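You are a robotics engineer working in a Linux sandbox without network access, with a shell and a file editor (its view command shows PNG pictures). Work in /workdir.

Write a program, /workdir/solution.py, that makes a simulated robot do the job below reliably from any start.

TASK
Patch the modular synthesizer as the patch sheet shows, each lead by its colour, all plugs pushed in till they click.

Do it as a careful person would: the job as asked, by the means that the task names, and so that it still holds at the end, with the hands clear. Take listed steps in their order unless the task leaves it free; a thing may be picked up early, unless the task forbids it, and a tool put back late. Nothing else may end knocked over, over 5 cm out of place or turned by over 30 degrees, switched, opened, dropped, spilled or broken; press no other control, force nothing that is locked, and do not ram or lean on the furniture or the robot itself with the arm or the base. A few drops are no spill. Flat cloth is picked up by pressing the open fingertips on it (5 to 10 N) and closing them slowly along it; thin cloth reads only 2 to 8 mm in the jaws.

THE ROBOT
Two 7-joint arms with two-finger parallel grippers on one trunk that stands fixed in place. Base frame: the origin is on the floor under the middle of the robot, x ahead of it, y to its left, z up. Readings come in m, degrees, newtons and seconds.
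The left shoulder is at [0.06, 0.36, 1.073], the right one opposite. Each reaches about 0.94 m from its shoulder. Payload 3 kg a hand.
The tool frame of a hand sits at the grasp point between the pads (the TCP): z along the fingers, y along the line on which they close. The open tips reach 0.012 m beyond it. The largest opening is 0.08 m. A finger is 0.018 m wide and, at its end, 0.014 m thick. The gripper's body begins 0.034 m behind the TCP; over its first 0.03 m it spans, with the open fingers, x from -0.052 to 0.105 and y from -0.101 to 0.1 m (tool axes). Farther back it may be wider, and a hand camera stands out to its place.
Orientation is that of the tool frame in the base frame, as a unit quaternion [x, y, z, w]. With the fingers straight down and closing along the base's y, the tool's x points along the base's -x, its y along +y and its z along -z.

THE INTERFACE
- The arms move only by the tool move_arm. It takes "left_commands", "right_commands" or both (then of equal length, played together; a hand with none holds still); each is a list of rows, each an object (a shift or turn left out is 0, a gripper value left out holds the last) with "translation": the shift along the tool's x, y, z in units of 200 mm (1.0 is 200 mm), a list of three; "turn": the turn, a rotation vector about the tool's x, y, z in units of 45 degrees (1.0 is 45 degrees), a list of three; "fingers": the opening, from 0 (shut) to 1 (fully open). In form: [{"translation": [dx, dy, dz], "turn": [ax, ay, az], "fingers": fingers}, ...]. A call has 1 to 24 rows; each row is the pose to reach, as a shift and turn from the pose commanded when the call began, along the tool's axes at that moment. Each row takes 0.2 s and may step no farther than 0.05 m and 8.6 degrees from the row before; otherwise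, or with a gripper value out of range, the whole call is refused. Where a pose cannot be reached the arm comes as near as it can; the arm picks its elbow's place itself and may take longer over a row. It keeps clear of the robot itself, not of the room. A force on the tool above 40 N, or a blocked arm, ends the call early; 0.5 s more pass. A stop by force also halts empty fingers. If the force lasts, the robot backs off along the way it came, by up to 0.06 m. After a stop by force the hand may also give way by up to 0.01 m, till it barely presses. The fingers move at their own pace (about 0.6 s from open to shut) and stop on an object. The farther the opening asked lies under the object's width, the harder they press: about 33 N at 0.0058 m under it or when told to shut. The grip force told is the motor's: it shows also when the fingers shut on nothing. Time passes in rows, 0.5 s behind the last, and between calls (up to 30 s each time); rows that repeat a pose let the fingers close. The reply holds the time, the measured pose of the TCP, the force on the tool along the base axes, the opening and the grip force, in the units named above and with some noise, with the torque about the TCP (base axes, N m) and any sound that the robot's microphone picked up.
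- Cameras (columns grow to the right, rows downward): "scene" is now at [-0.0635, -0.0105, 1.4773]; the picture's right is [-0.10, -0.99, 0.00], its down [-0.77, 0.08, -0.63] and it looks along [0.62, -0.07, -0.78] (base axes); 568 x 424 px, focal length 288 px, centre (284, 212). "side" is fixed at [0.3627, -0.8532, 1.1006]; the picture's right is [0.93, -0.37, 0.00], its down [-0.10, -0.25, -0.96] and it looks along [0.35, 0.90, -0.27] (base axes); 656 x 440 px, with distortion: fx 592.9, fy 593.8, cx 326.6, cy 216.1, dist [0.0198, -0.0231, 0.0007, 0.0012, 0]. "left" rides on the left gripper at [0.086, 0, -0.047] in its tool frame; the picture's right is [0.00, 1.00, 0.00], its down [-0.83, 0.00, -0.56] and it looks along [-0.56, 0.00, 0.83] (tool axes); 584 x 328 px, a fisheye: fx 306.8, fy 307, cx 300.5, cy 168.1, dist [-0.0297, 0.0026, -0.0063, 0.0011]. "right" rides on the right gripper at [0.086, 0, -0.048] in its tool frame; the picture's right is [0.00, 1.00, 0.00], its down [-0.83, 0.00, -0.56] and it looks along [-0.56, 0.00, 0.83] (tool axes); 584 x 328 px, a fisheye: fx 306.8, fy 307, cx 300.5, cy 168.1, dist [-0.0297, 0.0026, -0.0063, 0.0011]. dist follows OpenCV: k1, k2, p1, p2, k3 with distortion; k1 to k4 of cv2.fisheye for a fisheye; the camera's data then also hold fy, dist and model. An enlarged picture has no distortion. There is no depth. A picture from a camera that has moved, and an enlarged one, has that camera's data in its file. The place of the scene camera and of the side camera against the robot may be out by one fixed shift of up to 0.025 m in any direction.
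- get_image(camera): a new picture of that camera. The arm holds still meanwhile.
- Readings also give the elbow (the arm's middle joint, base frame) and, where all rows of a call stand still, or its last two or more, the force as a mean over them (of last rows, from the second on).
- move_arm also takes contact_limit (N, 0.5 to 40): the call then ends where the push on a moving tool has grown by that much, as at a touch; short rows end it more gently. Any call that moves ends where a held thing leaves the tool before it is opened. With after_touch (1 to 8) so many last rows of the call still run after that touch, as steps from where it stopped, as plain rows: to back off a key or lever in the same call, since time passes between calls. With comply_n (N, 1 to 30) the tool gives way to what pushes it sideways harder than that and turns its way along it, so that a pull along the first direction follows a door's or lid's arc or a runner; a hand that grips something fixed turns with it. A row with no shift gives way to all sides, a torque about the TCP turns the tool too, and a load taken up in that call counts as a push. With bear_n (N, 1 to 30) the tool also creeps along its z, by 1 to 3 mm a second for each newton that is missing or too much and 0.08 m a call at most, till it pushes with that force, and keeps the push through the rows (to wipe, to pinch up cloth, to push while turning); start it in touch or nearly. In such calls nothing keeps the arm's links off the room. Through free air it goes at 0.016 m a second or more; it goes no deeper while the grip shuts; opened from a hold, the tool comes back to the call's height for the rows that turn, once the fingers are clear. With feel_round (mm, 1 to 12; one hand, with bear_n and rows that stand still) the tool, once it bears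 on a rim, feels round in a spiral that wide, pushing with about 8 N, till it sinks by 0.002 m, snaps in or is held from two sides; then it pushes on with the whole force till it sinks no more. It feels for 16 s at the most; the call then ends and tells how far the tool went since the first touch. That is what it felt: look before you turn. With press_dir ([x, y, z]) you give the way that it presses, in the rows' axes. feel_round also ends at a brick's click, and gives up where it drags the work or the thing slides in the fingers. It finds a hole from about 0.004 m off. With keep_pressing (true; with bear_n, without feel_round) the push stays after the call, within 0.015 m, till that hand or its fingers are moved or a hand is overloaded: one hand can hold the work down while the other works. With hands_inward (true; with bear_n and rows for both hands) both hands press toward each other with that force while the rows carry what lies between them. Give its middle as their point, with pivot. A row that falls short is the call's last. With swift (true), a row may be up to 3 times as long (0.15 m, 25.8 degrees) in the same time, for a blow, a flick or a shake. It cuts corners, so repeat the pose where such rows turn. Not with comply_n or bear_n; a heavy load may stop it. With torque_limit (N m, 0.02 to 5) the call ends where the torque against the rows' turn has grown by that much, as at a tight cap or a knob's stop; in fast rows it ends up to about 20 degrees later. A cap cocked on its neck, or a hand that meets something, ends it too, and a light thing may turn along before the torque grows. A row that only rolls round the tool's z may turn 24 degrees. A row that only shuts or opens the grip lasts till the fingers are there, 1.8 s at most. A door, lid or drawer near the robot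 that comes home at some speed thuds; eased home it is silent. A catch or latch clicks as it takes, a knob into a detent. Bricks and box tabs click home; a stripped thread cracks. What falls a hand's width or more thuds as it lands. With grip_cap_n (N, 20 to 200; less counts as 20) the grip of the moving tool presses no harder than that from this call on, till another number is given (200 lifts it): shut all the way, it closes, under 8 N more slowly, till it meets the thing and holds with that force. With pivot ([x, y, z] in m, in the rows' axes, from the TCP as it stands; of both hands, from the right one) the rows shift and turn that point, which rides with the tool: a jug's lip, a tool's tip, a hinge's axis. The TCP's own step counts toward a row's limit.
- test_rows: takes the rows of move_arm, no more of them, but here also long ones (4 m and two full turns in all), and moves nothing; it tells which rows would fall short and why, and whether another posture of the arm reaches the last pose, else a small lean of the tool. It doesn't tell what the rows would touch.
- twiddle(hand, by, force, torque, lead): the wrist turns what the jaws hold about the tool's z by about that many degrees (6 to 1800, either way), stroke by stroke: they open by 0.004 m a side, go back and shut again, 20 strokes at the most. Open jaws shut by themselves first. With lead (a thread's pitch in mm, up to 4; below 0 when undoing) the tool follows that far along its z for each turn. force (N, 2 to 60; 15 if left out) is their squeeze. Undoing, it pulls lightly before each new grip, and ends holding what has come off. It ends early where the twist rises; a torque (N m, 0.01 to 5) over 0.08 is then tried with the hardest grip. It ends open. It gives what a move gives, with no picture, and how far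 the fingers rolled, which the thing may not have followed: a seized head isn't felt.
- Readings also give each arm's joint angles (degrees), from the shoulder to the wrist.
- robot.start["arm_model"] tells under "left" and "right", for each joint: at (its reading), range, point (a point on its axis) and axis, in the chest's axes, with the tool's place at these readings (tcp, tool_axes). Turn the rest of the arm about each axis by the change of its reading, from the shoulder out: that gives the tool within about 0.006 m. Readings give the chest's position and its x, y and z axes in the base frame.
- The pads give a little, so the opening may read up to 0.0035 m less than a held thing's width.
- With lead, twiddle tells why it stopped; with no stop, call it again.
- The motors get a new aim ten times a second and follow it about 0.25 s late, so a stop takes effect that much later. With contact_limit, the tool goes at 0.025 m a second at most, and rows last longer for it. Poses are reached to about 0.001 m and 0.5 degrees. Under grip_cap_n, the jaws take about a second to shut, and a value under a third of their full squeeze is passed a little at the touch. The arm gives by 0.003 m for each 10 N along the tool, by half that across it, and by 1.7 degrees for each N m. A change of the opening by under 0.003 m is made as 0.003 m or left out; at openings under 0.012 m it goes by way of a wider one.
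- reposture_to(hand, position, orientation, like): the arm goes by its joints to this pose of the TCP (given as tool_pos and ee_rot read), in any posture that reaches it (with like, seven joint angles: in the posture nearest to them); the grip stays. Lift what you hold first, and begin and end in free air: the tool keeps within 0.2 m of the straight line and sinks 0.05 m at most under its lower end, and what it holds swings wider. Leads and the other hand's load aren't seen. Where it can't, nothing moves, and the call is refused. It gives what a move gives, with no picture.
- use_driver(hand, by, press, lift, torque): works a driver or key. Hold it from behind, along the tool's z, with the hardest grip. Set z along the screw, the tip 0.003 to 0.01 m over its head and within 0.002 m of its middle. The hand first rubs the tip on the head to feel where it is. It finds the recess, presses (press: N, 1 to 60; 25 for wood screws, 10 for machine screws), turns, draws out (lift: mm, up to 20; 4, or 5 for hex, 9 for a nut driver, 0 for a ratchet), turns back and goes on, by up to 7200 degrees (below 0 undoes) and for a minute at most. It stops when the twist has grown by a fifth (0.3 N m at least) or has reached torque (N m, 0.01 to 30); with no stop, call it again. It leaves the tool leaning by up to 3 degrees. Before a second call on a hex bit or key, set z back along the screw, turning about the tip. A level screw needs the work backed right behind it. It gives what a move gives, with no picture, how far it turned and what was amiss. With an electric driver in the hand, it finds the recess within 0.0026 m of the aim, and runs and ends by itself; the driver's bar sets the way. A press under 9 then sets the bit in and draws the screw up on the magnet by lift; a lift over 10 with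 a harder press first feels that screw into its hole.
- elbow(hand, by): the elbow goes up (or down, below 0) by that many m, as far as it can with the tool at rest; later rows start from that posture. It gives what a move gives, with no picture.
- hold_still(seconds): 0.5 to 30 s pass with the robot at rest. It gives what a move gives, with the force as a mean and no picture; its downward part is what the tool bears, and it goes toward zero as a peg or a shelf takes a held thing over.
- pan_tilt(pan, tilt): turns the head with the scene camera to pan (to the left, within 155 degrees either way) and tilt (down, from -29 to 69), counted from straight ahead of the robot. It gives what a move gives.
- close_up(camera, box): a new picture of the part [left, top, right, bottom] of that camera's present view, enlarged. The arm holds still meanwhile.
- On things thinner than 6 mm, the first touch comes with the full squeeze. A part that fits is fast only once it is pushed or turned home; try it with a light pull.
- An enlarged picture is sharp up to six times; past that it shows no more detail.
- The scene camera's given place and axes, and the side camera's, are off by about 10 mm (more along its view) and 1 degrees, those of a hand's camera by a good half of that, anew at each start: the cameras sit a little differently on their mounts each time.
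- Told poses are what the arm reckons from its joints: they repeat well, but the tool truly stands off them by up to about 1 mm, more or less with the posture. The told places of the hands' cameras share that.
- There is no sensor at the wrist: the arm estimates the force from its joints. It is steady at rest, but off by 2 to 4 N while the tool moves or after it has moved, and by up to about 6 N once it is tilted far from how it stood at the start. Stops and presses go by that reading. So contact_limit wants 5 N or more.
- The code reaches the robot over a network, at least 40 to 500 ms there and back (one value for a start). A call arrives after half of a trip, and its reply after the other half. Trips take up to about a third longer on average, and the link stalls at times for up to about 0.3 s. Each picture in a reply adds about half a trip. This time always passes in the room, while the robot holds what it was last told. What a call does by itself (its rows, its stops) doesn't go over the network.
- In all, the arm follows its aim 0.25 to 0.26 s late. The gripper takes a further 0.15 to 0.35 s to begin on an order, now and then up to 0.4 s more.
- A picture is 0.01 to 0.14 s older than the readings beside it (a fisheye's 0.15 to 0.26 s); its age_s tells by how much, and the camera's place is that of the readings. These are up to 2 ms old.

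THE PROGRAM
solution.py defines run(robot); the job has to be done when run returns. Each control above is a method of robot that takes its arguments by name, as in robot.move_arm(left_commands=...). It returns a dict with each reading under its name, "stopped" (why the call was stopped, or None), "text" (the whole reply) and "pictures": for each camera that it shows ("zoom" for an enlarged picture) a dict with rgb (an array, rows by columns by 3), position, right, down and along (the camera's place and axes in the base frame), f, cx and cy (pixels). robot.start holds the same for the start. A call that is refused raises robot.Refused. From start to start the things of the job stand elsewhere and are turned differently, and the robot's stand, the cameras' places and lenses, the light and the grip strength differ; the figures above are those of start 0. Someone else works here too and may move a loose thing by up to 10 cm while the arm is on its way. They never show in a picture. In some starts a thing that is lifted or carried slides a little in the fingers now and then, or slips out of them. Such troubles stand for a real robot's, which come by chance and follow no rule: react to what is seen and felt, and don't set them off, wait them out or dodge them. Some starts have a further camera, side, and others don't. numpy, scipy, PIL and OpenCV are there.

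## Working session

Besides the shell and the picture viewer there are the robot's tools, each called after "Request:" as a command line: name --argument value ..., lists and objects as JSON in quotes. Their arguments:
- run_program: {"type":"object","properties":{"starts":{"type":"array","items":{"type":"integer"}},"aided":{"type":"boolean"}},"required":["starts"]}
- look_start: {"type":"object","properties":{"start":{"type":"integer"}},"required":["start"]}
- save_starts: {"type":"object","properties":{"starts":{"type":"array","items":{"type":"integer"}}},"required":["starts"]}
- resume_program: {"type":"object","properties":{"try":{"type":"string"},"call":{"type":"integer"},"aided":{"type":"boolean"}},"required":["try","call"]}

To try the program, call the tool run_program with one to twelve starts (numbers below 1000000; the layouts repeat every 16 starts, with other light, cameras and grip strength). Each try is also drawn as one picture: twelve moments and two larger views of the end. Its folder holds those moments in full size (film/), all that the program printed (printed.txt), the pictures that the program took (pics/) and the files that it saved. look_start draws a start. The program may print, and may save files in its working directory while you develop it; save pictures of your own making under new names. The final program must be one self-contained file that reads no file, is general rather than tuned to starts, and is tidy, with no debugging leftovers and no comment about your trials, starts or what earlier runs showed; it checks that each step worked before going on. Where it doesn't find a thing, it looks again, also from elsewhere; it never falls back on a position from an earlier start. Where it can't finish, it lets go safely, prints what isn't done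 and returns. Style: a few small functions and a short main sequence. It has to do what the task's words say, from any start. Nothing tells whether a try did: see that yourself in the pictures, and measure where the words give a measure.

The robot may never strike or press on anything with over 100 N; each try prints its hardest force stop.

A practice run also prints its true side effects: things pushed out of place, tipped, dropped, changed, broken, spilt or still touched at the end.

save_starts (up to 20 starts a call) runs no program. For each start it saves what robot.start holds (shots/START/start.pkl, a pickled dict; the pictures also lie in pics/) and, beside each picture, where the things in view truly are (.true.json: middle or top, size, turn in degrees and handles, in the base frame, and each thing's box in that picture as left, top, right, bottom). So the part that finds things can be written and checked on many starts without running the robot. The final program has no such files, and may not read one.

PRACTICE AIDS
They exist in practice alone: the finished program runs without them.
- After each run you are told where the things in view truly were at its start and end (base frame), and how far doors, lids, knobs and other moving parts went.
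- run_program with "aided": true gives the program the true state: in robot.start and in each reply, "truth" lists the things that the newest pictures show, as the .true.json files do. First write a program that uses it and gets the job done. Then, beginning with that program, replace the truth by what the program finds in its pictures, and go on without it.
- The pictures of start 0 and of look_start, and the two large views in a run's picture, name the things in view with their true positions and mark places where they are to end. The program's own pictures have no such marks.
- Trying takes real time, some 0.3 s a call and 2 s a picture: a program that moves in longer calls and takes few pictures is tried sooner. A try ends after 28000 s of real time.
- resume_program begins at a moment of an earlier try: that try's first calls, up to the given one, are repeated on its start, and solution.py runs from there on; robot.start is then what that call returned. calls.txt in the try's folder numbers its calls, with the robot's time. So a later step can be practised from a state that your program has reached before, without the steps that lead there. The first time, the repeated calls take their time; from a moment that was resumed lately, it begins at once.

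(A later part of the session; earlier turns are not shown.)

View /workdir/v/m.png

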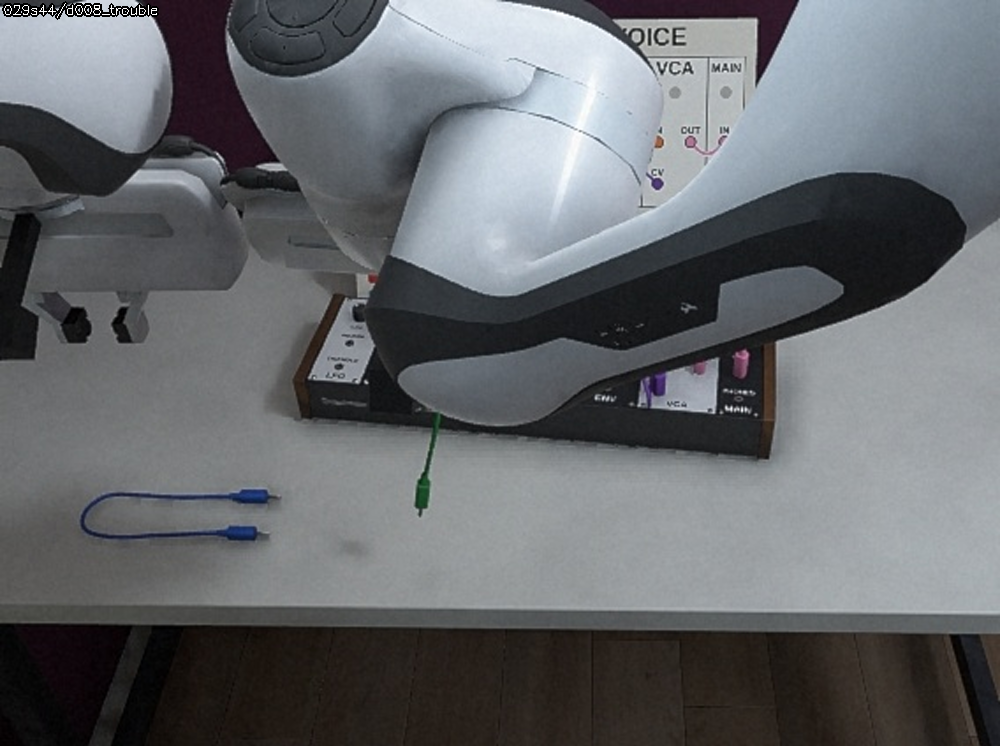

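```bash
cd /workdir && cp p_028/*.py p/ && wc -l p/*.py && cat p/a_base.py && cat p/b_arm.py
```

```text
  164 p/a_base.py
  100 p/a_vis.py
  114 p/a_wplug.py
  168 p/b_arm.py
  732 p/c_job.py
   67 p/dbg.py
 1345 total
"""Patches a modular synthesizer as its patch sheet shows.

Each plug is taken off the table, passed for a moment to the other hand so that
it can be gripped along the fingers, and then pushed into its jack.
Lengths are in metres and angles in degrees.
"""
from contextlib import suppress
from itertools import product
from statistics import median_low

import cv2
import numpy as np
from scipy.optimize import least_squares
from scipy.spatial.transform import Rotation

# The synthesizer in its own frame: x to the right along the rows of jacks, y to
# the back, z up, origin on top of the first jack.
JACKS = {name: np.array([x, y, 0]) / 1000 for name, (x, y) in {
    'LFO SQUARE': (0, 0), 'LFO TRIANGLE': (0, -36), 'VCO PITCH': (48, 0),
    'VCO FM': (48, -36), 'VCO RAMP': (84, 0), 'VCO PULSE': (84, -36),
    'KEYS PITCH': (132, 0), 'KEYS GATE': (132, -36), 'FILTER IN': (175, 0),
    'FILTER CV': (175, -36), 'FILTER OUT': (211, 0), 'ENV OUT': (259, 0),
    'ENV GATE': (259, -36), 'VCA IN': (307, 0), 'VCA CV': (307, -36),
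    'VCA OUT': (343, 0), 'MAIN IN': (381, 0), 'MAIN PHONES': (381, -36)}.items()}
MODULE_EDGES = np.array([-25, 25, 107, 157, 229, 289, 361, 401]) / 1000
MODULE_IS_LIGHT = np.array([0, 1, 0, 1, 1, 0, 1, 0, 0])
CASE = np.array([[-0.038, -0.062, -0.054], [0.414, 0.072, 0.002]])
BENCH_HEIGHT = 0.74

# The sheet in its own frame: origin at its lower left corner, x to the right, y up its face.
SHEET_SIZE = np.array([0.40, 0.305])
DIAGRAM = {name: np.array([0.033, 0.188]) + place[:2] * [0.9, 1.125] for name, place in JACKS.items()}

# Hue, its tolerance, saturation and least brightness of the leads.
COLOURS = {'yellow': (47, 11, 0.75, 0.2), 'green': (134, 30, 0.55, 0.1), 'red': (1, 11, 0.7, 0.12),
           'blue': (223, 22, 0.67, 0.1), 'orange': (24, 11, 0.75, 0.25), 'purple': (269, 22, 0.53, 0.1),
           'pink': (330, 19, 0.35, 0.33)}

# A plug in its own frame: x along the pin, origin on the shoulder that seats on the jack.
PIN, BARREL, RELIEF, PLUG_RADIUS = 0.014, 0.024, 0.010, 0.0055
SEATED = 0.0019  # a plug that has not clicked stands higher than this

# The hand camera in the tool frame.
LENS = np.array([0.086, 0, -0.047])
GAZE = np.array([-0.56, 0, 0.83])
UP = np.array([0, 0, 1.0])


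class Trouble(Exception):
    """A step did not work; the plug has to be found again."""


class OutOfReach(Trouble):
    """A plug does not show, or lies where no hand can take it."""


class Crossed(Trouble):
    """Another lead lies across a jack; the arguments are its colour and the jack."""


# ---------------------------------------------------------------- geometry

def unit(vector):
    return np.asarray(vector, float) / np.linalg.norm(vector)


def frame(angles):
    """Tool axes for (yaw, tilt, roll); all zero is fingers down, camera toward the robot."""
    yaw, tilt, roll = angles
    return Rotation.from_euler('ZYX', [yaw, 180 - tilt, roll], degrees=True).as_matrix()


class Pose:
    """A rigid frame; calling it takes its own points to the outer frame."""

    def __init__(self, origin, axes):
        self.origin, self.axes = np.asarray(origin, float), np.asarray(axes, float)

    @classmethod
    def level(cls, origin, heading):
        return cls(origin, Rotation.from_euler('z', heading, degrees=True).as_matrix())

    def __call__(self, points):
        return np.asarray(points) @ self.axes.T + self.origin

    def local(self, points):
        return (np.asarray(points) - self.origin) @ self.axes

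    def nudged(self, shift, turn=(0, 0, 0)):
        """This frame shifted and turned (rotation vector, radians) along its own axes."""
        return Pose(self(shift), self.axes @ Rotation.from_rotvec(turn).as_matrix())

    @property
    def heading(self):
        return np.degrees(np.arctan2(self.axes[1, 0], self.axes[0, 0]))


class View:
    """A picture (colours from 0 to 1) with the pose and the lens of its camera."""

    def __init__(self, rgb, pose, data):
        self.rgb, self.pose, self.data = rgb, pose, data

    @classmethod
    def of(cls, picture, gains=1):
        axes = np.stack([picture['right'], picture['down'], picture['along']], 1)
        return cls(np.float32(picture['rgb'] * (gains / 255)), Pose(picture['position'], axes), picture)

    def mounted(self, error):
        """The same view with the camera's told pose corrected by a shift and a turn."""
        return View(self.rgb, self.pose.nudged(error[:3], error[3:]), self.data)

    def project(self, points):
        """Pixel indices (column, row) of points in the base frame."""
        data, local = self.data, self.pose.local(points)
        if data.get('model') == 'fisheye':
            radius = np.hypot(local[..., 0], local[..., 1]) + 1e-12
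            angle = np.arctan2(radius, local[..., 2])
            scale = angle * np.polyval([*data['dist'][::-1], 1], angle ** 2) / radius
        else:
            scale = 1 / np.maximum(local[..., 2], 1e-6)
        focal = [data['f'], data.get('fy', data['f'])]
        return local[..., :2] * scale[..., None] * focal + [data['cx'] - 0.5, data['cy'] - 0.5]

    def sees(self, point, margin=0):
        pixel = self.project(point)
        return bool(np.all(pixel >= margin) and np.all(pixel < np.array(self.rgb.shape[1::-1]) - margin))

    def flatten(self, plane, low, high, step, image=None):
        """The picture as it lies on the xy plane of a pose: rows along y, columns along x."""
        xs, ys = (np.arange(a, b + step / 2, step) for a, b in zip(low, high))
        grid = np.stack(np.meshgrid(xs, ys, [0.0]), -1)[:, :, 0]
        return sample(self.rgb if image is None else image, self.project(plane(grid)))


def sample(image, pixels):
    return cv2.remap(image, pixels.astype(np.float32), None, cv2.INTER_LINEAR)


def grey(rgb):
    return cv2.cvtColor(rgb, cv2.COLOR_RGB2GRAY)


def best_match(image, template, method=cv2.TM_CCOEFF_NORMED):
    """Score and sub-pixel (column, row) of the template's best place."""
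    scores = cv2.matchTemplate(image, template.astype(np.float32), method)
    _, score, _, (column, row) = cv2.minMaxLoc(scores[1:-1, 1:-1])
    near = scores[row:row + 3, column:column + 3]
    offset = [(a - c) / min(2 * (a - 2 * b + c), -1e-6) for a, b, c in (near[1], near[:, 1])]
    return score, np.array([column + 1, row + 1]) + np.clip(offset, -1, 1)


def find_panel(view):
    """Score and rough pose of the synthesizer, by its light and dark modules."""
    step, low, high = 0.003, np.array([-0.5, -0.3]), np.array([0.5, 0.3])
    corner = CASE[0, :2] - [0, 0.02]
    xs, ys = np.arange(corner[0], CASE[1, 0], step), np.arange(corner[1], 0.03, step)
    template = np.outer(ys > -0.057, MODULE_IS_LIGHT[np.searchsorted(MODULE_EDGES, xs)])
    found = []
    for heading in range(-130, -49, 2):
        plane = Pose.level([0.75, 0, BENCH_HEIGHT - CASE[0, 2]], heading)
        score, place = best_match(grey(view.flatten(plane, low, high, step)), template)
        found.append((score, plane.nudged([*(low + place * step - corner), 0])))
    return max(found, key=lambda item: item[0])


# ---------------------------------------------------------------- the arms

HOME_JOINTS = [5, -15, 0, 135, 0, 60, 5]
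SIDEWAYS_JOINTS = [10, 35, 0, 108, 100, 80, -145]


class Arm:
    """One arm with its camera. `position` and `angles` are the pose last commanded."""

    def __init__(self, robot, name, readings):
        self.robot, self.name, self.reply = robot, name, readings
        self.side = 1 if name == 'left' else -1
        self.shoulder = np.array([0.06, 0.36 * self.side, 1.073])
        self.home = np.array([0.48, 0.3 * self.side, 1.06])
        self.mount, self.gains, self.angles = np.zeros(6), 1, np.zeros(3)
        self.misses, self.clicked, self.thickness = [], False, 0
        self.adopt_measured()
        self.first_view = View.of(robot.start['pictures'][name])
        camera = self.first_view.pose
        self.camera = Pose(self.tool.local(camera.origin), self.tool.axes.T @ camera.axes)
        self.lens = self.camera.origin

    @property
    def tool(self):
        return Pose(self.reply[self.name + '_tool_pos'],
                    Rotation.from_quat(self.reply[self.name + '_ee_rot']).as_matrix())

    @property
    def width(self):
        return self.reply[self.name + '_width']

    @property
    def force(self):
        return np.array(self.reply[self.name + '_contact_force'])

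    @property
    def twist(self):
        """How far the tool is turned from the pose commanded."""
        return np.degrees(Rotation.from_matrix(self.tool.axes.T @ frame(self.angles)).magnitude())

    def adopt_measured(self):
        turn = Rotation.from_matrix(self.tool.axes @ frame([0, 0, 0]))
        angles = turn.as_euler('ZYX', degrees=True) * [1, -1, -1]
        if abs(self.angles[1]) > 85 and self.twist < 5:
            angles = self.angles.copy()
        angles[0] += 360 * np.round((self.angles[0] - angles[0]) / 360)
        self.position, self.angles = self.tool.origin, angles

    def path(self, stops, step, pivot):
        """Poses, one per row, through the stops; `pivot` (tool frame) goes straight."""
        position, angles, poses = self.position, self.angles, []
        for goal, goal_angles in stops:
            goal_angles = angles if goal_angles is None else np.array(goal_angles, float)
            start, end = position + frame(angles) @ pivot, goal + frame(goal_angles) @ pivot
            count = max(1, np.linalg.norm(goal - position) / step, np.linalg.norm(goal_angles - angles) / 7.5)
            for part in np.linspace(0, 1, int(np.ceil(count)) + 1)[1:]:
                between = angles + (goal_angles - angles) * part
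                poses.append((start + (end - start) * part - frame(between) @ pivot, between))
            position, angles = np.array(goal, float), goal_angles
        return poses

    def rows(self, poses, **extra):
        axes = frame(self.angles)
        return [{'translation': (axes.T @ (position - self.position) / 0.2).tolist(),
                 'turn': (Rotation.from_matrix(axes.T @ frame(angles)).as_rotvec(degrees=True) / 45).tolist(),
                 **extra} for position, angles in poses]

    def send(self, rows, **options):
        """Plays rows; False if the arm was stopped or could not reach one."""
        self.reply.update(self.robot.move_arm(**{self.name + '_commands': rows}, **options))
        self.clicked |= 'snap' in self.reply['text']
        if self.reply['stopped'] or 'out of reach' in self.reply['text']:
            self.adopt_measured()
            return False
        return True

    def follow(self, stops, step=0.04, pause=0, opening=None, pivot=np.zeros(3), pressing=False, **options):
        """Moves through (position, angles) stops; False if the arm was stopped or fell short."""
        poses = self.path(stops, step, pivot)
        poses += poses[-1:] * pause
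        extra = {} if opening is None else {'fingers': opening / 0.08}
        for first in range(0, len(poses), 24):
            batch = poses[first:first + 24]
            rows = self.rows(batch, **extra)
            self.position, self.angles = batch[-1]
            if not self.send(rows, **options):
                return False
            lag = np.linalg.norm(self.tool.origin - self.position)
            if lag > (0.03 if pressing else 0.01) or self.twist > 4:
                self.adopt_measured()
                return False
            if not pressing:
                self.position = self.position + (0.6 if lag < 0.002 else 1) * (self.tool.origin - self.position)
        return True

    def move(self, position, angles=None, **options):
        return self.follow([(np.asarray(position, float), angles)], **options)

    def grip(self, opening):
        self.send([{'fingers': opening / 0.08}])
        if opening == 0:
            self.thickness = self.width
        return self.width

    def look(self):
        picture = self.robot.get_image(camera=self.name)['pictures'][self.name]
        return View.of(picture, self.gains).mounted(self.mount)

    def zoom(self, point, half):
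        """An enlarged picture, `half` pixels of the whole view to each side of a point."""
        camera = Pose(self.tool(self.camera.origin), self.tool.axes @ self.camera.axes)
        whole = View(self.first_view.rgb, camera, self.first_view.data).mounted(self.mount)
        if not whole.sees(point):
            raise Trouble('the camera does not point there')
        middle = np.clip(whole.project(point), half, np.array(whole.rgb.shape[1::-1]) - half).astype(int)
        reply = self.robot.close_up(camera=self.name, box=np.r_[middle - half, middle + half].tolist())
        return View.of(reply['pictures']['zoom'], self.gains).mounted(self.mount)

    def aim(self, point, angles, distance):
        """Puts the point in the middle of the camera's view, if the arm reaches there with ease."""
        position = point - frame(angles) @ (LENS + distance * GAZE)
        return self.stretch(position, angles) < 0.685 and self.move(position, angles, pause=2)

    def stretch(self, position, angles):
        """How far the wrist would be from the shoulder; the arm is straight at 0.72."""
        fingers = frame(angles)[:, 2]
        arm = position - 0.21 * fingers - self.shoulder
        return np.hypot(arm @ fingers, np.linalg.norm(np.cross(arm, fingers)) - 0.088)

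    def reaches(self, stops):
        """Whether the arm can go through the stops from where it is."""
        poses = self.path(stops, 0.2, np.zeros(3))
        picked = poses[:-1][::max(1, len(poses) // 8)] + poses[-1:]
        return 'every row is in reach' in self.robot.test_rows(**{self.name + '_commands': self.rows(picked)})['text']

    def reposture(self, position, angles, joints):
        """Goes by the joints, so that the elbow stays in; only for an empty hand in free air."""
        self.reply.update(self.robot.reposture_to(hand=self.name, position=np.asarray(position).tolist(), like=joints,
                                                  orientation=Rotation.from_matrix(frame(angles)).as_quat().tolist()))
        self.position, self.angles = np.array(position, float), np.array(angles, float)
        if self.reply['stopped'] or np.linalg.norm(self.tool.origin - position) > 0.003:
            self.adopt_measured()

    def transit(self, position, angles):
        """Goes up, then there in the usual posture, from which a long run of rows lets the elbow stray."""
        if self.position[2] < 0.98:
            self.move([*self.position[:2], 1.0])
        try:
            self.reposture(position, angles, HOME_JOINTS)
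        except self.robot.Refused:
            self.move(position, angles)

    def park(self):
        """Goes out of the other arm's way."""
        if np.linalg.norm(self.position - self.home) > 0.01:
            self.transit(self.home, [0, 0, 0])

    def withdraw(self, stops):
        """Goes gently with an empty hand; where a lead hangs on it, goes back and twists out of it."""
        start = self.position
        for turn in (50, -50, 80, -80):
            if self.follow(stops, contact_limit=9) or not self.reply['stopped']:
                return
            back = start + 0.06 * UP
            self.follow([(back, self.angles + [turn * self.side, 0, 0]), (back, self.angles)], opening=0.08)
        raise Trouble('a lead hangs on the hand')
```

```bash
cd /workdir && cat p/c_job.py
```

```text
# ---------------------------------------------------------------- the bench

def box_points(low, high, spacing=0.012):
    axes = [np.linspace(a, b, int(np.ceil((b - a) / spacing)) + 1) for a, b in zip(low, high)]
    return np.stack(np.meshgrid(*axes), -1).reshape(-1, 3)


def blacked_out(view, image, boxes):
    """The image without the parts where the boxes (pose, low corner, high corner) show."""
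    image = image.copy()
    for pose, low, high in boxes:
        pixels = view.project(pose(box_points(low, high, 0.05)))
        cv2.fillConvexPoly(image, cv2.convexHull(np.int32(np.clip(pixels, -3000, 3000))), 0)
    return image


# Points that fill the hand, in the tool frame: fingers, palm, wrist, a box on its back, camera.
FINGERS = box_points([-0.009, -0.025, -0.035], [0.009, 0.025, 0.012])
HAND = np.vstack([box_points([-0.016, -0.1, -0.05], [0.016, 0.1, -0.036]),
                  box_points([-0.028, -0.103, -0.1], [0.028, 0.103, -0.055]),
                  box_points([-0.05, -0.05, -0.25], [0.05, 0.05, -0.11], 0.03),
                  box_points([-0.052, -0.016, -0.064], [-0.034, 0.016, -0.034]),
                  box_points([0.076, -0.014, -0.074], [0.108, 0.014, -0.04])])


class Bench:
    """What is known of the synthesizer, the sheet and the plugs that are in."""

    def __init__(self, robot):
        readings = dict(robot.start)
        self.hands = [Arm(robot, name, readings) for name in ('left', 'right')]
        self.panel = self.sheet = self.patch = None
        self.plugged = {}  # for each jack with a plug, how far that stands above its seat
        self.litter = np.zeros((0, 3))

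    @property
    def level(self):
        return self.panel.origin[2] + CASE[0, 2]

    @property
    def free_jacks(self):
        return [name for name in JACKS if name not in self.plugged]

    @property
    def ahead(self):
        """The place along the panel that lies straight ahead of the robot."""
        return self.panel.local([0.62, 0, 0])[0]

    def ends(self, colour):
        """A lead's jacks in the order of plugging: one that is in, else the outer one, first."""
        return sorted(self.patch[colour], key=lambda name: (name not in self.plugged, -abs(JACKS[name][0] - 0.17)))

    def open_ends(self, colour):
        return [name for name in self.patch[colour] if self.plugged.get(name, np.inf) >= SEATED]

    def other(self, hand):
        return self.hands[hand is self.hands[0]]

    def nearer(self, x):
        """The hand on whose side a place along the panel lies."""
        return self.hands[int(x > self.ahead)]

    def facing(self, yaw=0, tilt=0):
        """Tool angles, with the yaw counted from square to the panel."""
        return np.array([self.panel.heading + 90 + yaw, tilt, 0])

    def standing_plugs(self):
        """Boxes round the plugs that are in."""
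        return [(self.panel, JACKS[name] - [0.007, 0.007, 0], JACKS[name] + [0.007, 0.007, 0.045])
                for name in self.plugged]

    def obstacles(self):
        """Boxes round the case, the knobs, the sheet and the plugs that are in."""
        return [(self.panel, *CASE), (self.panel, [-0.01, 0.03, 0], [0.39, 0.05, 0.016]),
                (self.sheet, [-0.005, 0, -0.03], [*(SHEET_SIZE + 0.005), 0.005]), *self.standing_plugs()]

    def clearance(self, points):
        """The least distance of the points from the obstacles (below 0 inside one)."""
        gaps = []
        for pose, low, high in self.obstacles():
            local = pose.local(points)
            beyond = np.maximum(low - local, local - high)
            gaps.append((np.linalg.norm(np.maximum(beyond, 0), axis=1) + np.minimum(beyond.max(1), 0)).min())
        return min(gaps)

    def loose_plugs(self, view, colour):
        """Scores and rough poses of the plugs of a colour that lie on the bench, best first."""
        return spot_plugs(view, blacked_out(view, tint(view.rgb, colour), self.obstacles()),
                          self.panel.nudged([0, 0, CASE[0, 2] + PLUG_RADIUS]), [-0.5, -0.3], [0.88, 0.22])

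    def clutter(self, view, colours=COLOURS, plug=None):
        """Points on top of the leads that lie on the bench, but for one plug."""
        boxes = self.obstacles()
        if plug:
            half = PLUG_RADIUS + 0.014 * np.linalg.norm(view.pose.origin - plug.origin)
            boxes.append((plug, [-0.04, -half, -0.006], [0.004, half, 0.006]))
        tints = blacked_out(view, tint(view.rgb, *colours), boxes)
        plane, low, step = self.panel.nudged([0, 0, CASE[0, 2] + 0.004]), np.array([-0.5, -0.3]), 0.0015
        mask = np.uint8(view.flatten(plane, low, [0.88, 0.22], step, tints) > 0.5)
        thick = cv2.morphologyEx(mask, cv2.MORPH_OPEN, np.ones((5, 5)))
        return plane(np.c_[low + step * np.c_[columns, rows], 0.007 * thick[rows, columns]])

    def free_spot(self, places):
        """Of some places along the panel, the earliest with little lying in front of it."""
        points = self.panel.local(self.litter)
        weights = np.where(points[:, 2] > CASE[0, 2] + 0.008, 4, 1)
        costs = [weights @ np.exp(-np.sum(((points[:, :2] - [x, -0.155]) / [0.032, 0.04]) ** 2, 1))
                 + 250 * max(0, abs(x - self.ahead) - 0.2) + 2 * rank for rank, x in enumerate(places)]
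        return places[np.argmin(costs)]


def locate_panel(bench):
    """Looks from more and more places until the synthesizer shows; gives its rough pose."""
    for ahead, aside in ((0.55, 0.2), (0.48, 0.3), (0.6, 0.16)):
        found = []
        for hand in bench.hands:
            hand.move([ahead, aside * hand.side, 1.06], [0, 10, 0], opening=0, pause=1)
            hand.gains = hand.gains * white_balance(hand.look())
            found.append(find_panel(hand.look()))
        score, panel = max(found, key=lambda item: item[0])
        if score > 0.6:
            return panel
    raise Trouble('the synthesizer was not found')


def calibration_pictures(bench, farther):
    """Enlarged pictures of the jacks from several sides, and one view of the sheet, by each hand."""
    pictures, sheet_views = [], []
    for index, hand in enumerate(bench.hands):
        bench.other(hand).park()
        hand.mount, x = np.zeros(6), np.clip(bench.ahead - 0.11 * hand.side, 0.05, 0.33)
        hand.move(bench.panel([(x + 0.19) / 2, -0.15 - farther, 0.2 + farther]), bench.facing(0, 35), pause=1)
        sheet_views.append(hand.look())
        middle = bench.panel([x, -0.018, 0])
        for yaw, tilt, distance in ((0, 28, 0.16), (-35, 5, 0.2), (20, 0, 0.17), (70, 25, 0.17)):
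            ways = (bench.facing(yaw * side, tilt) for side in (hand.side, -hand.side))
            if any(hand.aim(middle, angles, distance + farther) for angles in ways):
                pictures.append((index, hand.zoom(middle, 125)))
    return pictures, sheet_views


def survey(bench):
    """Finds the synthesizer, calibrates both hand cameras on its jacks and reads the sheet."""
    for farther in (0, 0.02, 0.04):
        bench.panel = locate_panel(bench)
        pictures, sheet_views = calibration_pictures(bench, farther)
        mounts, bench.panel, counts, errors = calibrate(pictures, bench.panel)
        log('calibration', mounts.ravel(), bench.panel.origin, bench.panel.heading, counts, np.percentile(np.abs(errors), [50, 90, 100]))
        if len(counts) < 6 or sorted(counts)[1] < 3 or np.percentile(np.abs(errors), 85) > 0.7 + 10 * farther:
            continue
        for hand, mount in zip(bench.hands, mounts):
            hand.mount = mount
        for view, mount in zip(sheet_views, mounts):
            bench.sheet, bench.patch = read_sheet(view.mounted(mount), bench.panel)
            if bench.patch:
                return
    raise Trouble('the jacks or the patch sheet did not show well enough')


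def apart(panel, other):
    ends = [[0, 0, 0], [0.38, 0, 0]]
    return np.linalg.norm((panel(ends) - other(ends))[:, :2], axis=1).max()


def track_panel(bench):
    """Measures the synthesizer's pose anew, as it may have been moved."""
    rough, pictures = locate_panel(bench), []
    if apart(rough, bench.panel) > 0.012:
        bench.panel = Pose([*rough.origin[:2], bench.panel.origin[2]], rough.axes)
    for index, hand in enumerate(bench.hands):
        bench.other(hand).park()
        middle = bench.panel([0.19 - 0.13 * hand.side, -0.018, 0])
        if hand.aim(middle, bench.facing(0, 10), 0.24):
            pictures.append((index, hand.zoom(middle, 120)))
    _, panel, counts, errors = calibrate(pictures, bench.panel, bench.free_jacks, leeway=0.002)
    log('note tracked', round(apart(panel, bench.panel), 4), counts, np.abs(errors).max().round(2))
    if sum(counts) > 2 and np.percentile(np.abs(errors), 90) < 1.5 and apart(panel, bench.panel) > 0.002:
        bench.panel = panel


# ---------------------------------------------------------------- a plug in the fingers

def in_fingers(shoulder, lean):
    """A plug's pose in the tool frame, its pin leaning from the fingers toward the camera."""
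    return Pose([shoulder[0], 0, shoulder[2]], Rotation.from_euler('y', lean - 90, degrees=True).as_matrix())


def lean_of(held):
    return np.degrees(np.arctan2(held.axes[0, 0], held.axes[2, 0]))


# The grip for plugging in: the lean lets the cable out past the palm.
PLUGGING_GRIP = in_fingers([0.0096, 0, 0.0193], 25)


def upright(bench, held, tip, yaw=0):
    """The tool pose that holds the plug upright with its tip at a place (panel frame)."""
    angles = bench.facing(yaw, lean_of(held))
    return bench.panel(tip) - frame(angles) @ held([PIN, 0, 0]), angles


def check_hold(hand):
    if not 0.008 < hand.width < 0.0128:
        raise Trouble('the plug is not in the fingers')


def carry(hand, stops, step=0.03, **options):
    if not hand.follow(stops, step=step, pause=2, **options):
        raise Trouble('the plug did not get there')
    check_hold(hand)


def clear_of_fingers(points, eye):
    """Which points (tool frame) the fingers do not hide from an eye."""
    rays = points + np.linspace(0, 0.3, 12)[:, None, None] * (eye - points)
    return ~np.any((np.abs(rays[..., 0]) < 0.01) & (np.abs(rays[..., 1]) < 0.021) & (rays[..., 2] < 0.013), 0)


def fit_held(views, colour, held, width, pin_shows=True):
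    """One view only follows a slide along the plug; two give the whole pose."""
    across = unit(np.cross(held.axes[:, 0], [0, 1, 0]))
    leeway = 1 if len(views) == 1 else 6

    def expected(plug):
        shift = plug.origin - held.origin
        thickness = np.ptp(plug(PLUG_PARTS[0][:24])[:, 1])
        return np.r_[shift / 0.004, shift @ across / 0.0005 / leeway,
                     plug([-0.014, 0, 0])[1] / 0.001, plug.axes[1, 0] / 0.03,
                     (lean_of(plug) - lean_of(held)) / 1.5 / leeway, (thickness - 0.0007 - width) / 0.0003]

    def shows(points, eye):
        return clear_of_fingers(points, eye) & (pin_shows | (np.linalg.norm(held.local(points)[:, 1:], axis=1) > 0.003))

    rolls = (0, -0.45, 0.45) if len(views) > 1 else (0,)
    fits = [fit_plug(views, colour, held.nudged([0, 0, 0], [roll, 0, 0]), expected, shows) for roll in rolls]
    return max(fits, key=lambda fit: fit[1])


def measure_held(hand, colour, held, helper=None, pin_shows=True):
    """The held plug's pose in the tool frame, as this hand's camera and the helper's show it."""
    tool, views = hand.tool, []
    for looker, half in ((hand, 50), (helper, 40))[:2 if helper else 1]:
        view = looker.zoom(tool(held([0.002, 0, 0])), half)
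        views.append(View(view.rgb, Pose(tool.local(view.pose.origin), tool.axes.T @ view.pose.axes), view.data))
    if not helper:  # the camera's told place in the tool frame varies with the posture
        held = Pose(held.origin + np.clip(views[0].pose.origin - hand.lens, -0.0015, 0.0015), held.axes)
    hand.lens = views[0].pose.origin
    plug, quality = fit_held(views, colour, held, min(hand.width, hand.thickness), pin_shows)
    dump('held', views, colour, held, min(hand.width, hand.thickness), plug)
    show('held', views, plug, quality, plug.origin * 1000, lean_of(plug), plug([PIN, 0, 0]) * 1000, hand.width, plug.out * 1000)
    return plug


# ---------------------------------------------------------------- picking up

def strain(hand, position, angles):
    """A cost that grows as the arm nears its full stretch."""
    stretch = hand.stretch(position, angles)
    return 60 * max(0, stretch - 0.6) + 40 * (stretch > 0.695)


def jack_strain(bench, hand, name):
    return strain(hand, *upright(bench, PLUGGING_GRIP, JACKS[name] + [0, 0.03, 0]))


def grasps(bench, hand, plug, clutter):
    """Costs and poses (position, angles) in which the hand can take a lying plug."""
    pitch = np.degrees(np.arcsin(plug.axes[2, 0]))
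    yaw = (plug.heading * hand.side - 180 + 215) % 360 - 215
    clutter = clutter[np.linalg.norm(clutter - plug.origin, axis=1) < 0.05]
    tilt_costs, found = {-15: 0, -28: 1, -2: 1.5, -40: 3, 10: 4}, []
    for tilt, roll, skew, along in product(tilt_costs, (0, -9, 9, -17, 17), (0, -12, 12, -24, 24),
                                           (0.0125, 0.017, 0.008)):
        angles = np.array([(yaw + skew) * hand.side, tilt - np.clip(pitch, -15, 15), roll])
        axes, middle = frame(angles), plug([-along, 0, 0])
        position = middle - axes @ [0, 0, 0.0065]
        position[2] = max(bench.level + 0.001, middle[2] - PLUG_RADIUS) - (FINGERS * [1, 0.85, 1] @ axes.T)[:, 2].min()
        if hand.stretch(position, angles) > 0.705:
            continue
        under = Pose(position, axes).local(clutter)
        under = under[(np.abs(under[:, 0]) < 0.0105) & (np.abs(under[:, 1]) < 0.026)]
        lift = max(0, 0.0125 - np.sort(np.r_[under[:, 2], [1] * 4])[3])
        position = position - lift * axes[:, 2]
        body, shallow = Pose(position, axes)(HAND), max(0, (middle - position) @ axes[:, 2] - 0.009)
        room = min(bench.clearance(body), body[:, 2].min() - bench.level,
                   bench.clearance(Pose(position + 0.008 * UP, axes)(FINGERS)) + 0.003)
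        askew = tilt_costs[tilt] + (roll / 7) ** 2 + (skew / 10) ** 2 + abs(along - 0.0125) * 400
        awkward = max(0, yaw + skew - 105) / 6 + max(0, -40 - yaw - skew) / 20 + min(strain(hand, position, angles), 8)
        cramped = max(0, 0.012 - room) * 400 + lift * 500 + shallow * 1000 + 20 * (shallow > 0.004)
        if room > 0.003:
            found.append((askew + awkward + cramped, position, angles))
    return sorted(found, key=lambda item: item[0])


def choose_grasp(bench, hands, view, plugs, name):
    """The cheapest way (hand, plug, position, angles) to take one of the plugs for a jack."""
    options = []
    for rank, plug in enumerate(plugs):
        clutter = bench.clutter(view, plug=plug)
        options += [(cost + 0.5 * rank + jack_strain(bench, hand, name), hand, plug, position, angles)
                    for hand in hands for cost, position, angles in grasps(bench, hand, plug, clutter)[:10]]
< truncated lines 305-438 >
... = regrip(bench, hand, colour, held, station)
    spot += 0.35 * (spot - jack[0])
    tips = [[spot, -0.25, 0.27], [spot, -0.25, 0.19], jack + [0.02 * side, -0.06, 0.1], jack + [0, 0, 0.04]]
    carry(hand, [upright(bench, held, tip, yaw * side) for tip, yaw in zip(tips, (0, 0, -25, -25))], 0.02)
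    return held, -25 * side


def bring_second(bench, hand, colour, held, jack, anchor):
    """Brings a lead's second plug over its jack, the slack laid behind.

    A plug that lay on the far side of the first goes round behind that, or its cable would wind round it.
    """
    way = np.sign(jack[0] - anchor[0])
    far_side = (bench.panel.local(hand.position)[0] - anchor[0]) * way < 0
    log('far', far_side)
    aside = np.clip(0.3 * (bench.ahead - anchor[0]) * hand.side - 0.015, 0.03, 0.07) * hand.side
    carry(hand, [(hand.position + 0.1 * UP, None)])
    held = regrip(bench, hand, colour, held, bench.panel([anchor[0] + aside, -0.15, 0.12]))
    stops = [upright(bench, held, anchor + [-0.015 * way, y, 0.13], 35 * way) for y in (-0.06, 0.025)]
    if not far_side or hand.stretch(*stops[1]) > 0.7:
        log('note unreachable') if far_side else None
        stops = [upright(bench, held, jack + [0, -0.05, 0.12])]
    stops += [upright(bench, held, jack + tip) for tip in ([0, 0.05, 0.12], [0, 0.045, 0.05], [0, 0, 0.04])]
    carry(hand, stops, 0.02)
    return held, 0


# ---------------------------------------------------------------- plugging in

# Where to feel for the hole, in mm to the side of and behind its expected place.
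POKES = [(0, 0), (0, -1.5), (0, 1.5), (0, -3), (1.3, -0.7), (-1.3, -0.7), (1.3, 0.9), (-1.3, 0.9), (0, 3)]


def sight_jack(bench, hand, name):
    """The jack's place (panel frame) as this hand's camera sees it and its neighbours from close by."""
    view = hand.zoom(bench.panel(JACKS[name]), 110)
    spotted = spot_jacks(view, bench.panel, 0.004, bench.free_jacks)

    def errors(shift):
        return np.r_[jack_errors(view, bench.panel.nudged(shift), spotted).ravel(), shift / [0.01, 0.01, 0.003]]

    shift = least_squares(errors, np.zeros(3), x_scale=0.001, loss='cauchy', f_scale=0.2).x
    log('jack', name, name in spotted, len(spotted), shift * 1000)
    return JACKS[name] + shift


def sweep(bench, hand, held, jack, yaw, way):
    """Draws the pin across the jack to push a cable off it."""
    def stop(distance, height):
        for share in (1, 0.8, 0.6, 0.4):
            position, angles = upright(bench, held, jack + [*np.multiply(way, distance * share), height], yaw)
            if bench.clearance(Pose(position, frame(angles))(FINGERS * [1, 0.8, 1])) > 0:
                break
        return position, angles

    carry(hand, [stop(-0.018, 0.05), stop(-0.018, 0.012)], 0.02)
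    carry(hand, [stop(-0.018, 0.001), stop(0.006, 0.001), stop(0.009, -0.0005), stop(0.018, -0.0005),
                 stop(0.012, 0.006), stop(0, 0.006)], 0.004)
    peek(bench, 'swept', True)


def find_hole(bench, hand, colour, held, jack, yaw):
    """Pokes round the jack till the pin sinks; gives the grip and the tool's place for the tip at the hole's mouth."""
    bias = np.median(hand.misses, 0) if hand.misses else np.zeros(3)
    for across, back in POKES:
        held = measure_held(hand, colour, held)
        turned = Pose.level(jack, yaw)
        mouth, angles = upright(bench, held, turned(bias + np.array([across, back, 0]) / 1000), yaw)
        hand.move(mouth + 0.003 * UP, angles, step=0.02, pause=1)
        for push, least in ((0.005, 0.0012), (0.009, 0.0042)):
            hand.move(mouth - push * UP, step=0.003, pressing=True)
            tip = turned.local(bench.panel.local(hand.tool(held([PIN, 0, 0]))))
            log('poke', across, back, tip * 1000, hand.force)
            if -tip[2] < least:
                break
        else:
            hand.misses.append(tip * [1, 1, 0])
            return held, np.r_[hand.tool.origin[:2], mouth[2]]
        hand.move(mouth + 0.012 * UP, pause=1)
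        check_hold(hand)
    return held, None


def push_home(bench, hand, colour, held, jack, mouth):
    """Pushes till the plug clicks and stays seated when let go; between pushes it may align itself in the hole."""
    slant = -0.15 * unit((mouth - hand.shoulder) * [1, 1, 0]) - UP  # the arm gives up and outward
    hand.clicked = False
    for beyond in (0.012, 0.014, 0.017):
        hand.follow([(mouth - 0.01 * UP, None), (mouth - 0.01 * UP + beyond * slant, None)], step=0.003, pressing=True)
        log('push', hand.clicked, bench.panel.axes.T @ (hand.tool.origin - mouth) * 1000, hand.force)
        hand.move(hand.tool.origin - 0.0005 * UP, pressing=True, pause=1)
        if hand.clicked:
            hand.grip(0.018)
        shoulder = hand.tool(measure_held(hand, colour, held, pin_shows=False).origin)
        gap = (bench.panel.local(shoulder) - jack)[2]
        log('gap', round(gap * 1000, 1), hand.force)
        if hand.clicked and gap < 0.0012:
            return True
        if not hand.clicked and gap > 0.009:
            break
        hand.grip(0.016)
        hand.move(hand.position + np.clip(shoulder - hand.tool(held.origin), 0, 0.008)[2] * UP)
        hand.grip(0)
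        check_hold(hand)
        mouth = np.r_[hand.tool.origin[:2], mouth[2]]
    return False


def lead_across(bench, hand, name):
    """The colour of the cable that covers most of a jack, or None."""
    view, plane = hand.zoom(bench.panel(JACKS[name]), 60), bench.panel.nudged(JACKS[name] + 0.003 * UP)
    cables = {colour: blacked_out(view, tint(view.rgb, colour), bench.standing_plugs()) for colour in COLOURS}
    shares = {colour: view.flatten(plane, [-0.009] * 2, [0.009] * 2, 0.0005, image).mean()
              for colour, image in cables.items()}
    _save('across', view.rgb); log('note across', _count[0], {k: round(float(v), 2) for k, v in shares.items() if v > 0.01})
    return max(shares, key=shares.get) if max(shares.values()) > 0.08 else None


def insert(bench, hand, colour, held, name, yaw):
    """Seats the plug that hovers over the jack; where a cable lies in the way, sweeps it off."""
    aside = np.sign(yaw) or hand.side
    for way, turn in ((None, yaw), ((0, 1), 1.5 * yaw), ((aside, 0), -30 * aside), ((0, -1), 30 * aside)):
        if not hand.move(*upright(bench, held, JACKS[name] + [0, 0, 0.04], turn), step=0.02, pause=2):
            continue
        jack = sight_jack(bench, hand, name)
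        if way:
            log('note sweep', way, turn)
            held = measure_held(hand, colour, held)
            sweep(bench, hand, held, jack, turn, way)
        held, mouth = find_hole(bench, hand, colour, held, jack, turn)
        if mouth is not None and push_home(bench, hand, colour, held, jack, mouth):
            bench.plugged[name] = 0
            return hand.withdraw([(hand.position - 0.04 * frame(hand.angles)[:, 2], None),
                                  (hand.position + bench.panel.axes @ [0, -0.04, 0.11], None)])
        carry(hand, [(hand.position + 0.03 * UP, None)], 0.005)
        if mouth is None and way:
            break
    other = lead_across(bench, hand, name)
    raise Trouble('the plug did not go in') if other in (None, colour) else Crossed(other, name)


# ---------------------------------------------------------------- checking and recovering

def review(bench, colours):
    """Looks at these leads' jacks from up to three sides and notes which are empty and how high the plugs stand."""
    wanted = {name: colour for colour in colours for name in bench.patch[colour]}
    heights = {}
    for yaw, name in product((0, 35, -35), sorted(wanted, key=lambda name: JACKS[name][0])):
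        if name in heights and not SEATED / 2 < median_low(heights[name]) < np.inf:
            continue
        hand, point = bench.nearer(JACKS[name][0]), bench.panel(JACKS[name] + [0.02, 0, 0.008])
        bench.other(hand).park()
        if hand.position[2] < bench.level + 0.15 or np.linalg.norm(hand.position - point) > 0.25:
            hand.move(point + bench.panel.axes @ [0, -0.1, 0.18], bench.facing(0, 20), opening=0)
        if hand.aim(point, bench.facing(yaw, 20), 0.23):
            view = hand.zoom(point, 80)
            found = {other: standing_height(view, bench.panel(JACKS[other]), wanted[other])
                     for other in wanted if view.sees(bench.panel(JACKS[other]), 40)}
            found.update(dict.fromkeys(spot_jacks(view, bench.panel, 0.002, wanted), np.inf))
            dump('inspect', [view], bench.panel, dict(wanted)); _save('inspect', view.rgb)
            log('inspect', _count[0], name, yaw, {k: v and round(v * 1000, 1) for k, v in found.items()})
            for other in found:
                if found[other] is not None:
                    heights.setdefault(other, []).append(found[other])
    bench.plugged.update({name: median_low(seen) for name, seen in heights.items()})
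    bench.plugged = {name: height for name, height in bench.plugged.items() if height < np.inf}
    log('note unseen', set(wanted) - set(heights)) if set(wanted) - set(heights) else None


def unplug(bench, colour, name):
    """Pulls out the plug that stands in a jack; gives the hand and the plug's pose in it."""
    hand = bench.nearer(JACKS[name][0])
    position, angles = upright(bench, PLUGGING_GRIP, JACKS[name] + [0, 0, bench.plugged[name] - PIN])
    bench.other(hand).park()
    hand.move(position + bench.panel.axes @ [0, -0.04, 0.13], angles, opening=0.021)
    if not hand.follow([(position - 0.04 * frame(angles)[:, 2], None), (position, None)], step=0.02, contact_limit=9):
        raise Trouble('the fingers landed on something')
    hand.grip(0)
    check_hold(hand)
    del bench.plugged[name]
    carry(hand, [(hand.position + 0.035 * UP, None)], 0.003)
    return hand, measure_held(hand, colour, PLUGGING_GRIP)


def let_go(bench, near):
    """Lays down what a hand holds in front of the synthesizer and takes both hands away."""
    holders = sorted((hand for hand in bench.hands if 0.001 < hand.width < 0.016), key=lambda hand: hand.width)[-1:]
    for hand in sorted(bench.hands, key=lambda hand: hand in holders):
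        if hand in holders and hand.position[2] > bench.level + 0.03:
            along = bench.free_spot(near + np.array([0, 0.03, -0.03, 0.06, -0.06]))
            spot = bench.panel([along, -0.16, CASE[0, 2] + 0.03])
            hand.follow([(hand.position + 0.04 * UP, None), (spot + 0.15 * UP, bench.facing(0, -15)), (spot, None)],
                        step=0.02, contact_limit=12)
            hand.grip(0.06)
        if np.linalg.norm(hand.position - hand.home) > 0.01:
            hand.grip(max(hand.width, 0.021))
            back = hand.position - 0.06 * frame(hand.angles)[:, 2]
            if abs(hand.angles[1]) > 50:
                hand.withdraw([(back, None)])
            else:
                hand.withdraw([(back, None), (np.r_[back[:2], max(back[2], 1.0)], None), (hand.home, [0, 0, 0])])
            hand.park()


def make_way(bench, colour, name):
    """Lays down the inner end of a lead that crosses a jack, to be plugged in again afterwards."""
    outer, inner = bench.ends(colour)
    if not bench.open_ends(colour):
        log('===== make way', colour, inner, 0, 0)
        unplug(bench, colour, inner)
        let_go(bench, JACKS[outer][0] + 0.03 * np.sign(JACKS[outer][0] - JACKS[name][0]))
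        peek(bench, 'way', True)


def plug_in(bench, colour, afresh):
    """Plugs in one more end of a lead; `afresh` pulls out the end that is in, to lay the other anew."""
    for name in bench.open_ends(colour):
        if name in bench.plugged:
            log('===== high', colour, name, bench.plugged[name])
            hand, held = unplug(bench, colour, name)
            return insert(bench, hand, colour, held, name, 0)
    first, second = bench.ends(colour)
    anchored = first in bench.plugged and not afresh
    name = second if anchored else first
    log('=====', colour, name, int(afresh), bench.hands[0].robot.hold_still(seconds=0.5)['time']); keep(bench)
    if first in bench.plugged and afresh:
        hand, held = unplug(bench, colour, first)
    else:
        near = JACKS[first][0] if anchored else 0.19 + 0.22 * np.sign(JACKS[first][0] - 0.2)
        hand, held = pick_up(bench, colour, name, near)
    if jack_strain(bench, hand, name) > 20:
        carry(hand, [(hand.position + 0.1 * UP, None)])
        raise Trouble('the lead has to go over to the other hand')
    if anchored:
        held, yaw = bring_second(bench, hand, colour, held, JACKS[name], JACKS[first])
    else:
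        held, yaw = bring_first(bench, hand, colour, held, JACKS[name])
    insert(bench, hand, colour, held, name, yaw)


def patch_lead(bench, colour, faults):
    """Plugs in both ends of a lead; after a trouble, lets go, looks at what is in and tries again."""
    last = None
    for _ in range(7):
        try:
            if isinstance(last, Crossed):
                make_way(bench, *last.args)
            plug_in(bench, colour, isinstance(last, OutOfReach))
            last = None
            if not bench.open_ends(colour):
                review(bench, [colour])
        except faults as trouble:
            log('TROUBLE', trouble)
            peek(bench, 'trouble', True)
            last, anchors = trouble, [JACKS[name][0] for name in bench.patch[colour] if name in bench.plugged]
            let_go(bench, np.clip(bench.ahead, anchors[0] - 0.04, anchors[0] + 0.04) if anchors else bench.ahead)
            with suppress(*faults):
                track_panel(bench)
                review(bench, [colour])
        if not bench.open_ends(colour):
            return


def patch_all(bench, faults):
    """Back row first and from the middle outward, so that no lead covers a jack still needed."""
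    def rank(colour):
        first, second = (JACKS[name] for name in bench.patch[colour])
        return turns[colour] // 2, -first[1] - second[1], abs(first[0] + second[0] - CASE[:, 0].sum())

    turns = dict.fromkeys(bench.patch, 0)
    while (waiting := list(filter(bench.open_ends, bench.patch))) and sum(turns.values()) < 2 * len(turns):
        colour = min(waiting, key=rank)
        turns[colour] += 1
        patch_lead(bench, colour, faults)
        if not any(map(bench.open_ends, bench.patch)):
            snapshot(bench)
            log('===== review all 0 0')
            review(bench, bench.patch)


def run(robot):
    bench, faults = start(robot), (Trouble, robot.Refused)
    try:
        if not RESUME: survey(bench)
        patch_all(bench, faults)
    except faults as trouble:
        print('Stopped:', trouble)
        with suppress(*faults):
            let_go(bench, bench.ahead if bench.panel else 0)
    for hand in bench.hands:
        hand.grip(0.08)
        hand.park()
    snapshot(bench)
    left = [f'{colour} to {name}' for colour in bench.patch or {} for name in bench.open_ends(colour)]
    print('Not done: ' + (', '.join(left) or 'the whole patch') if left or not bench.patch else 'All plugs are in.')
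```

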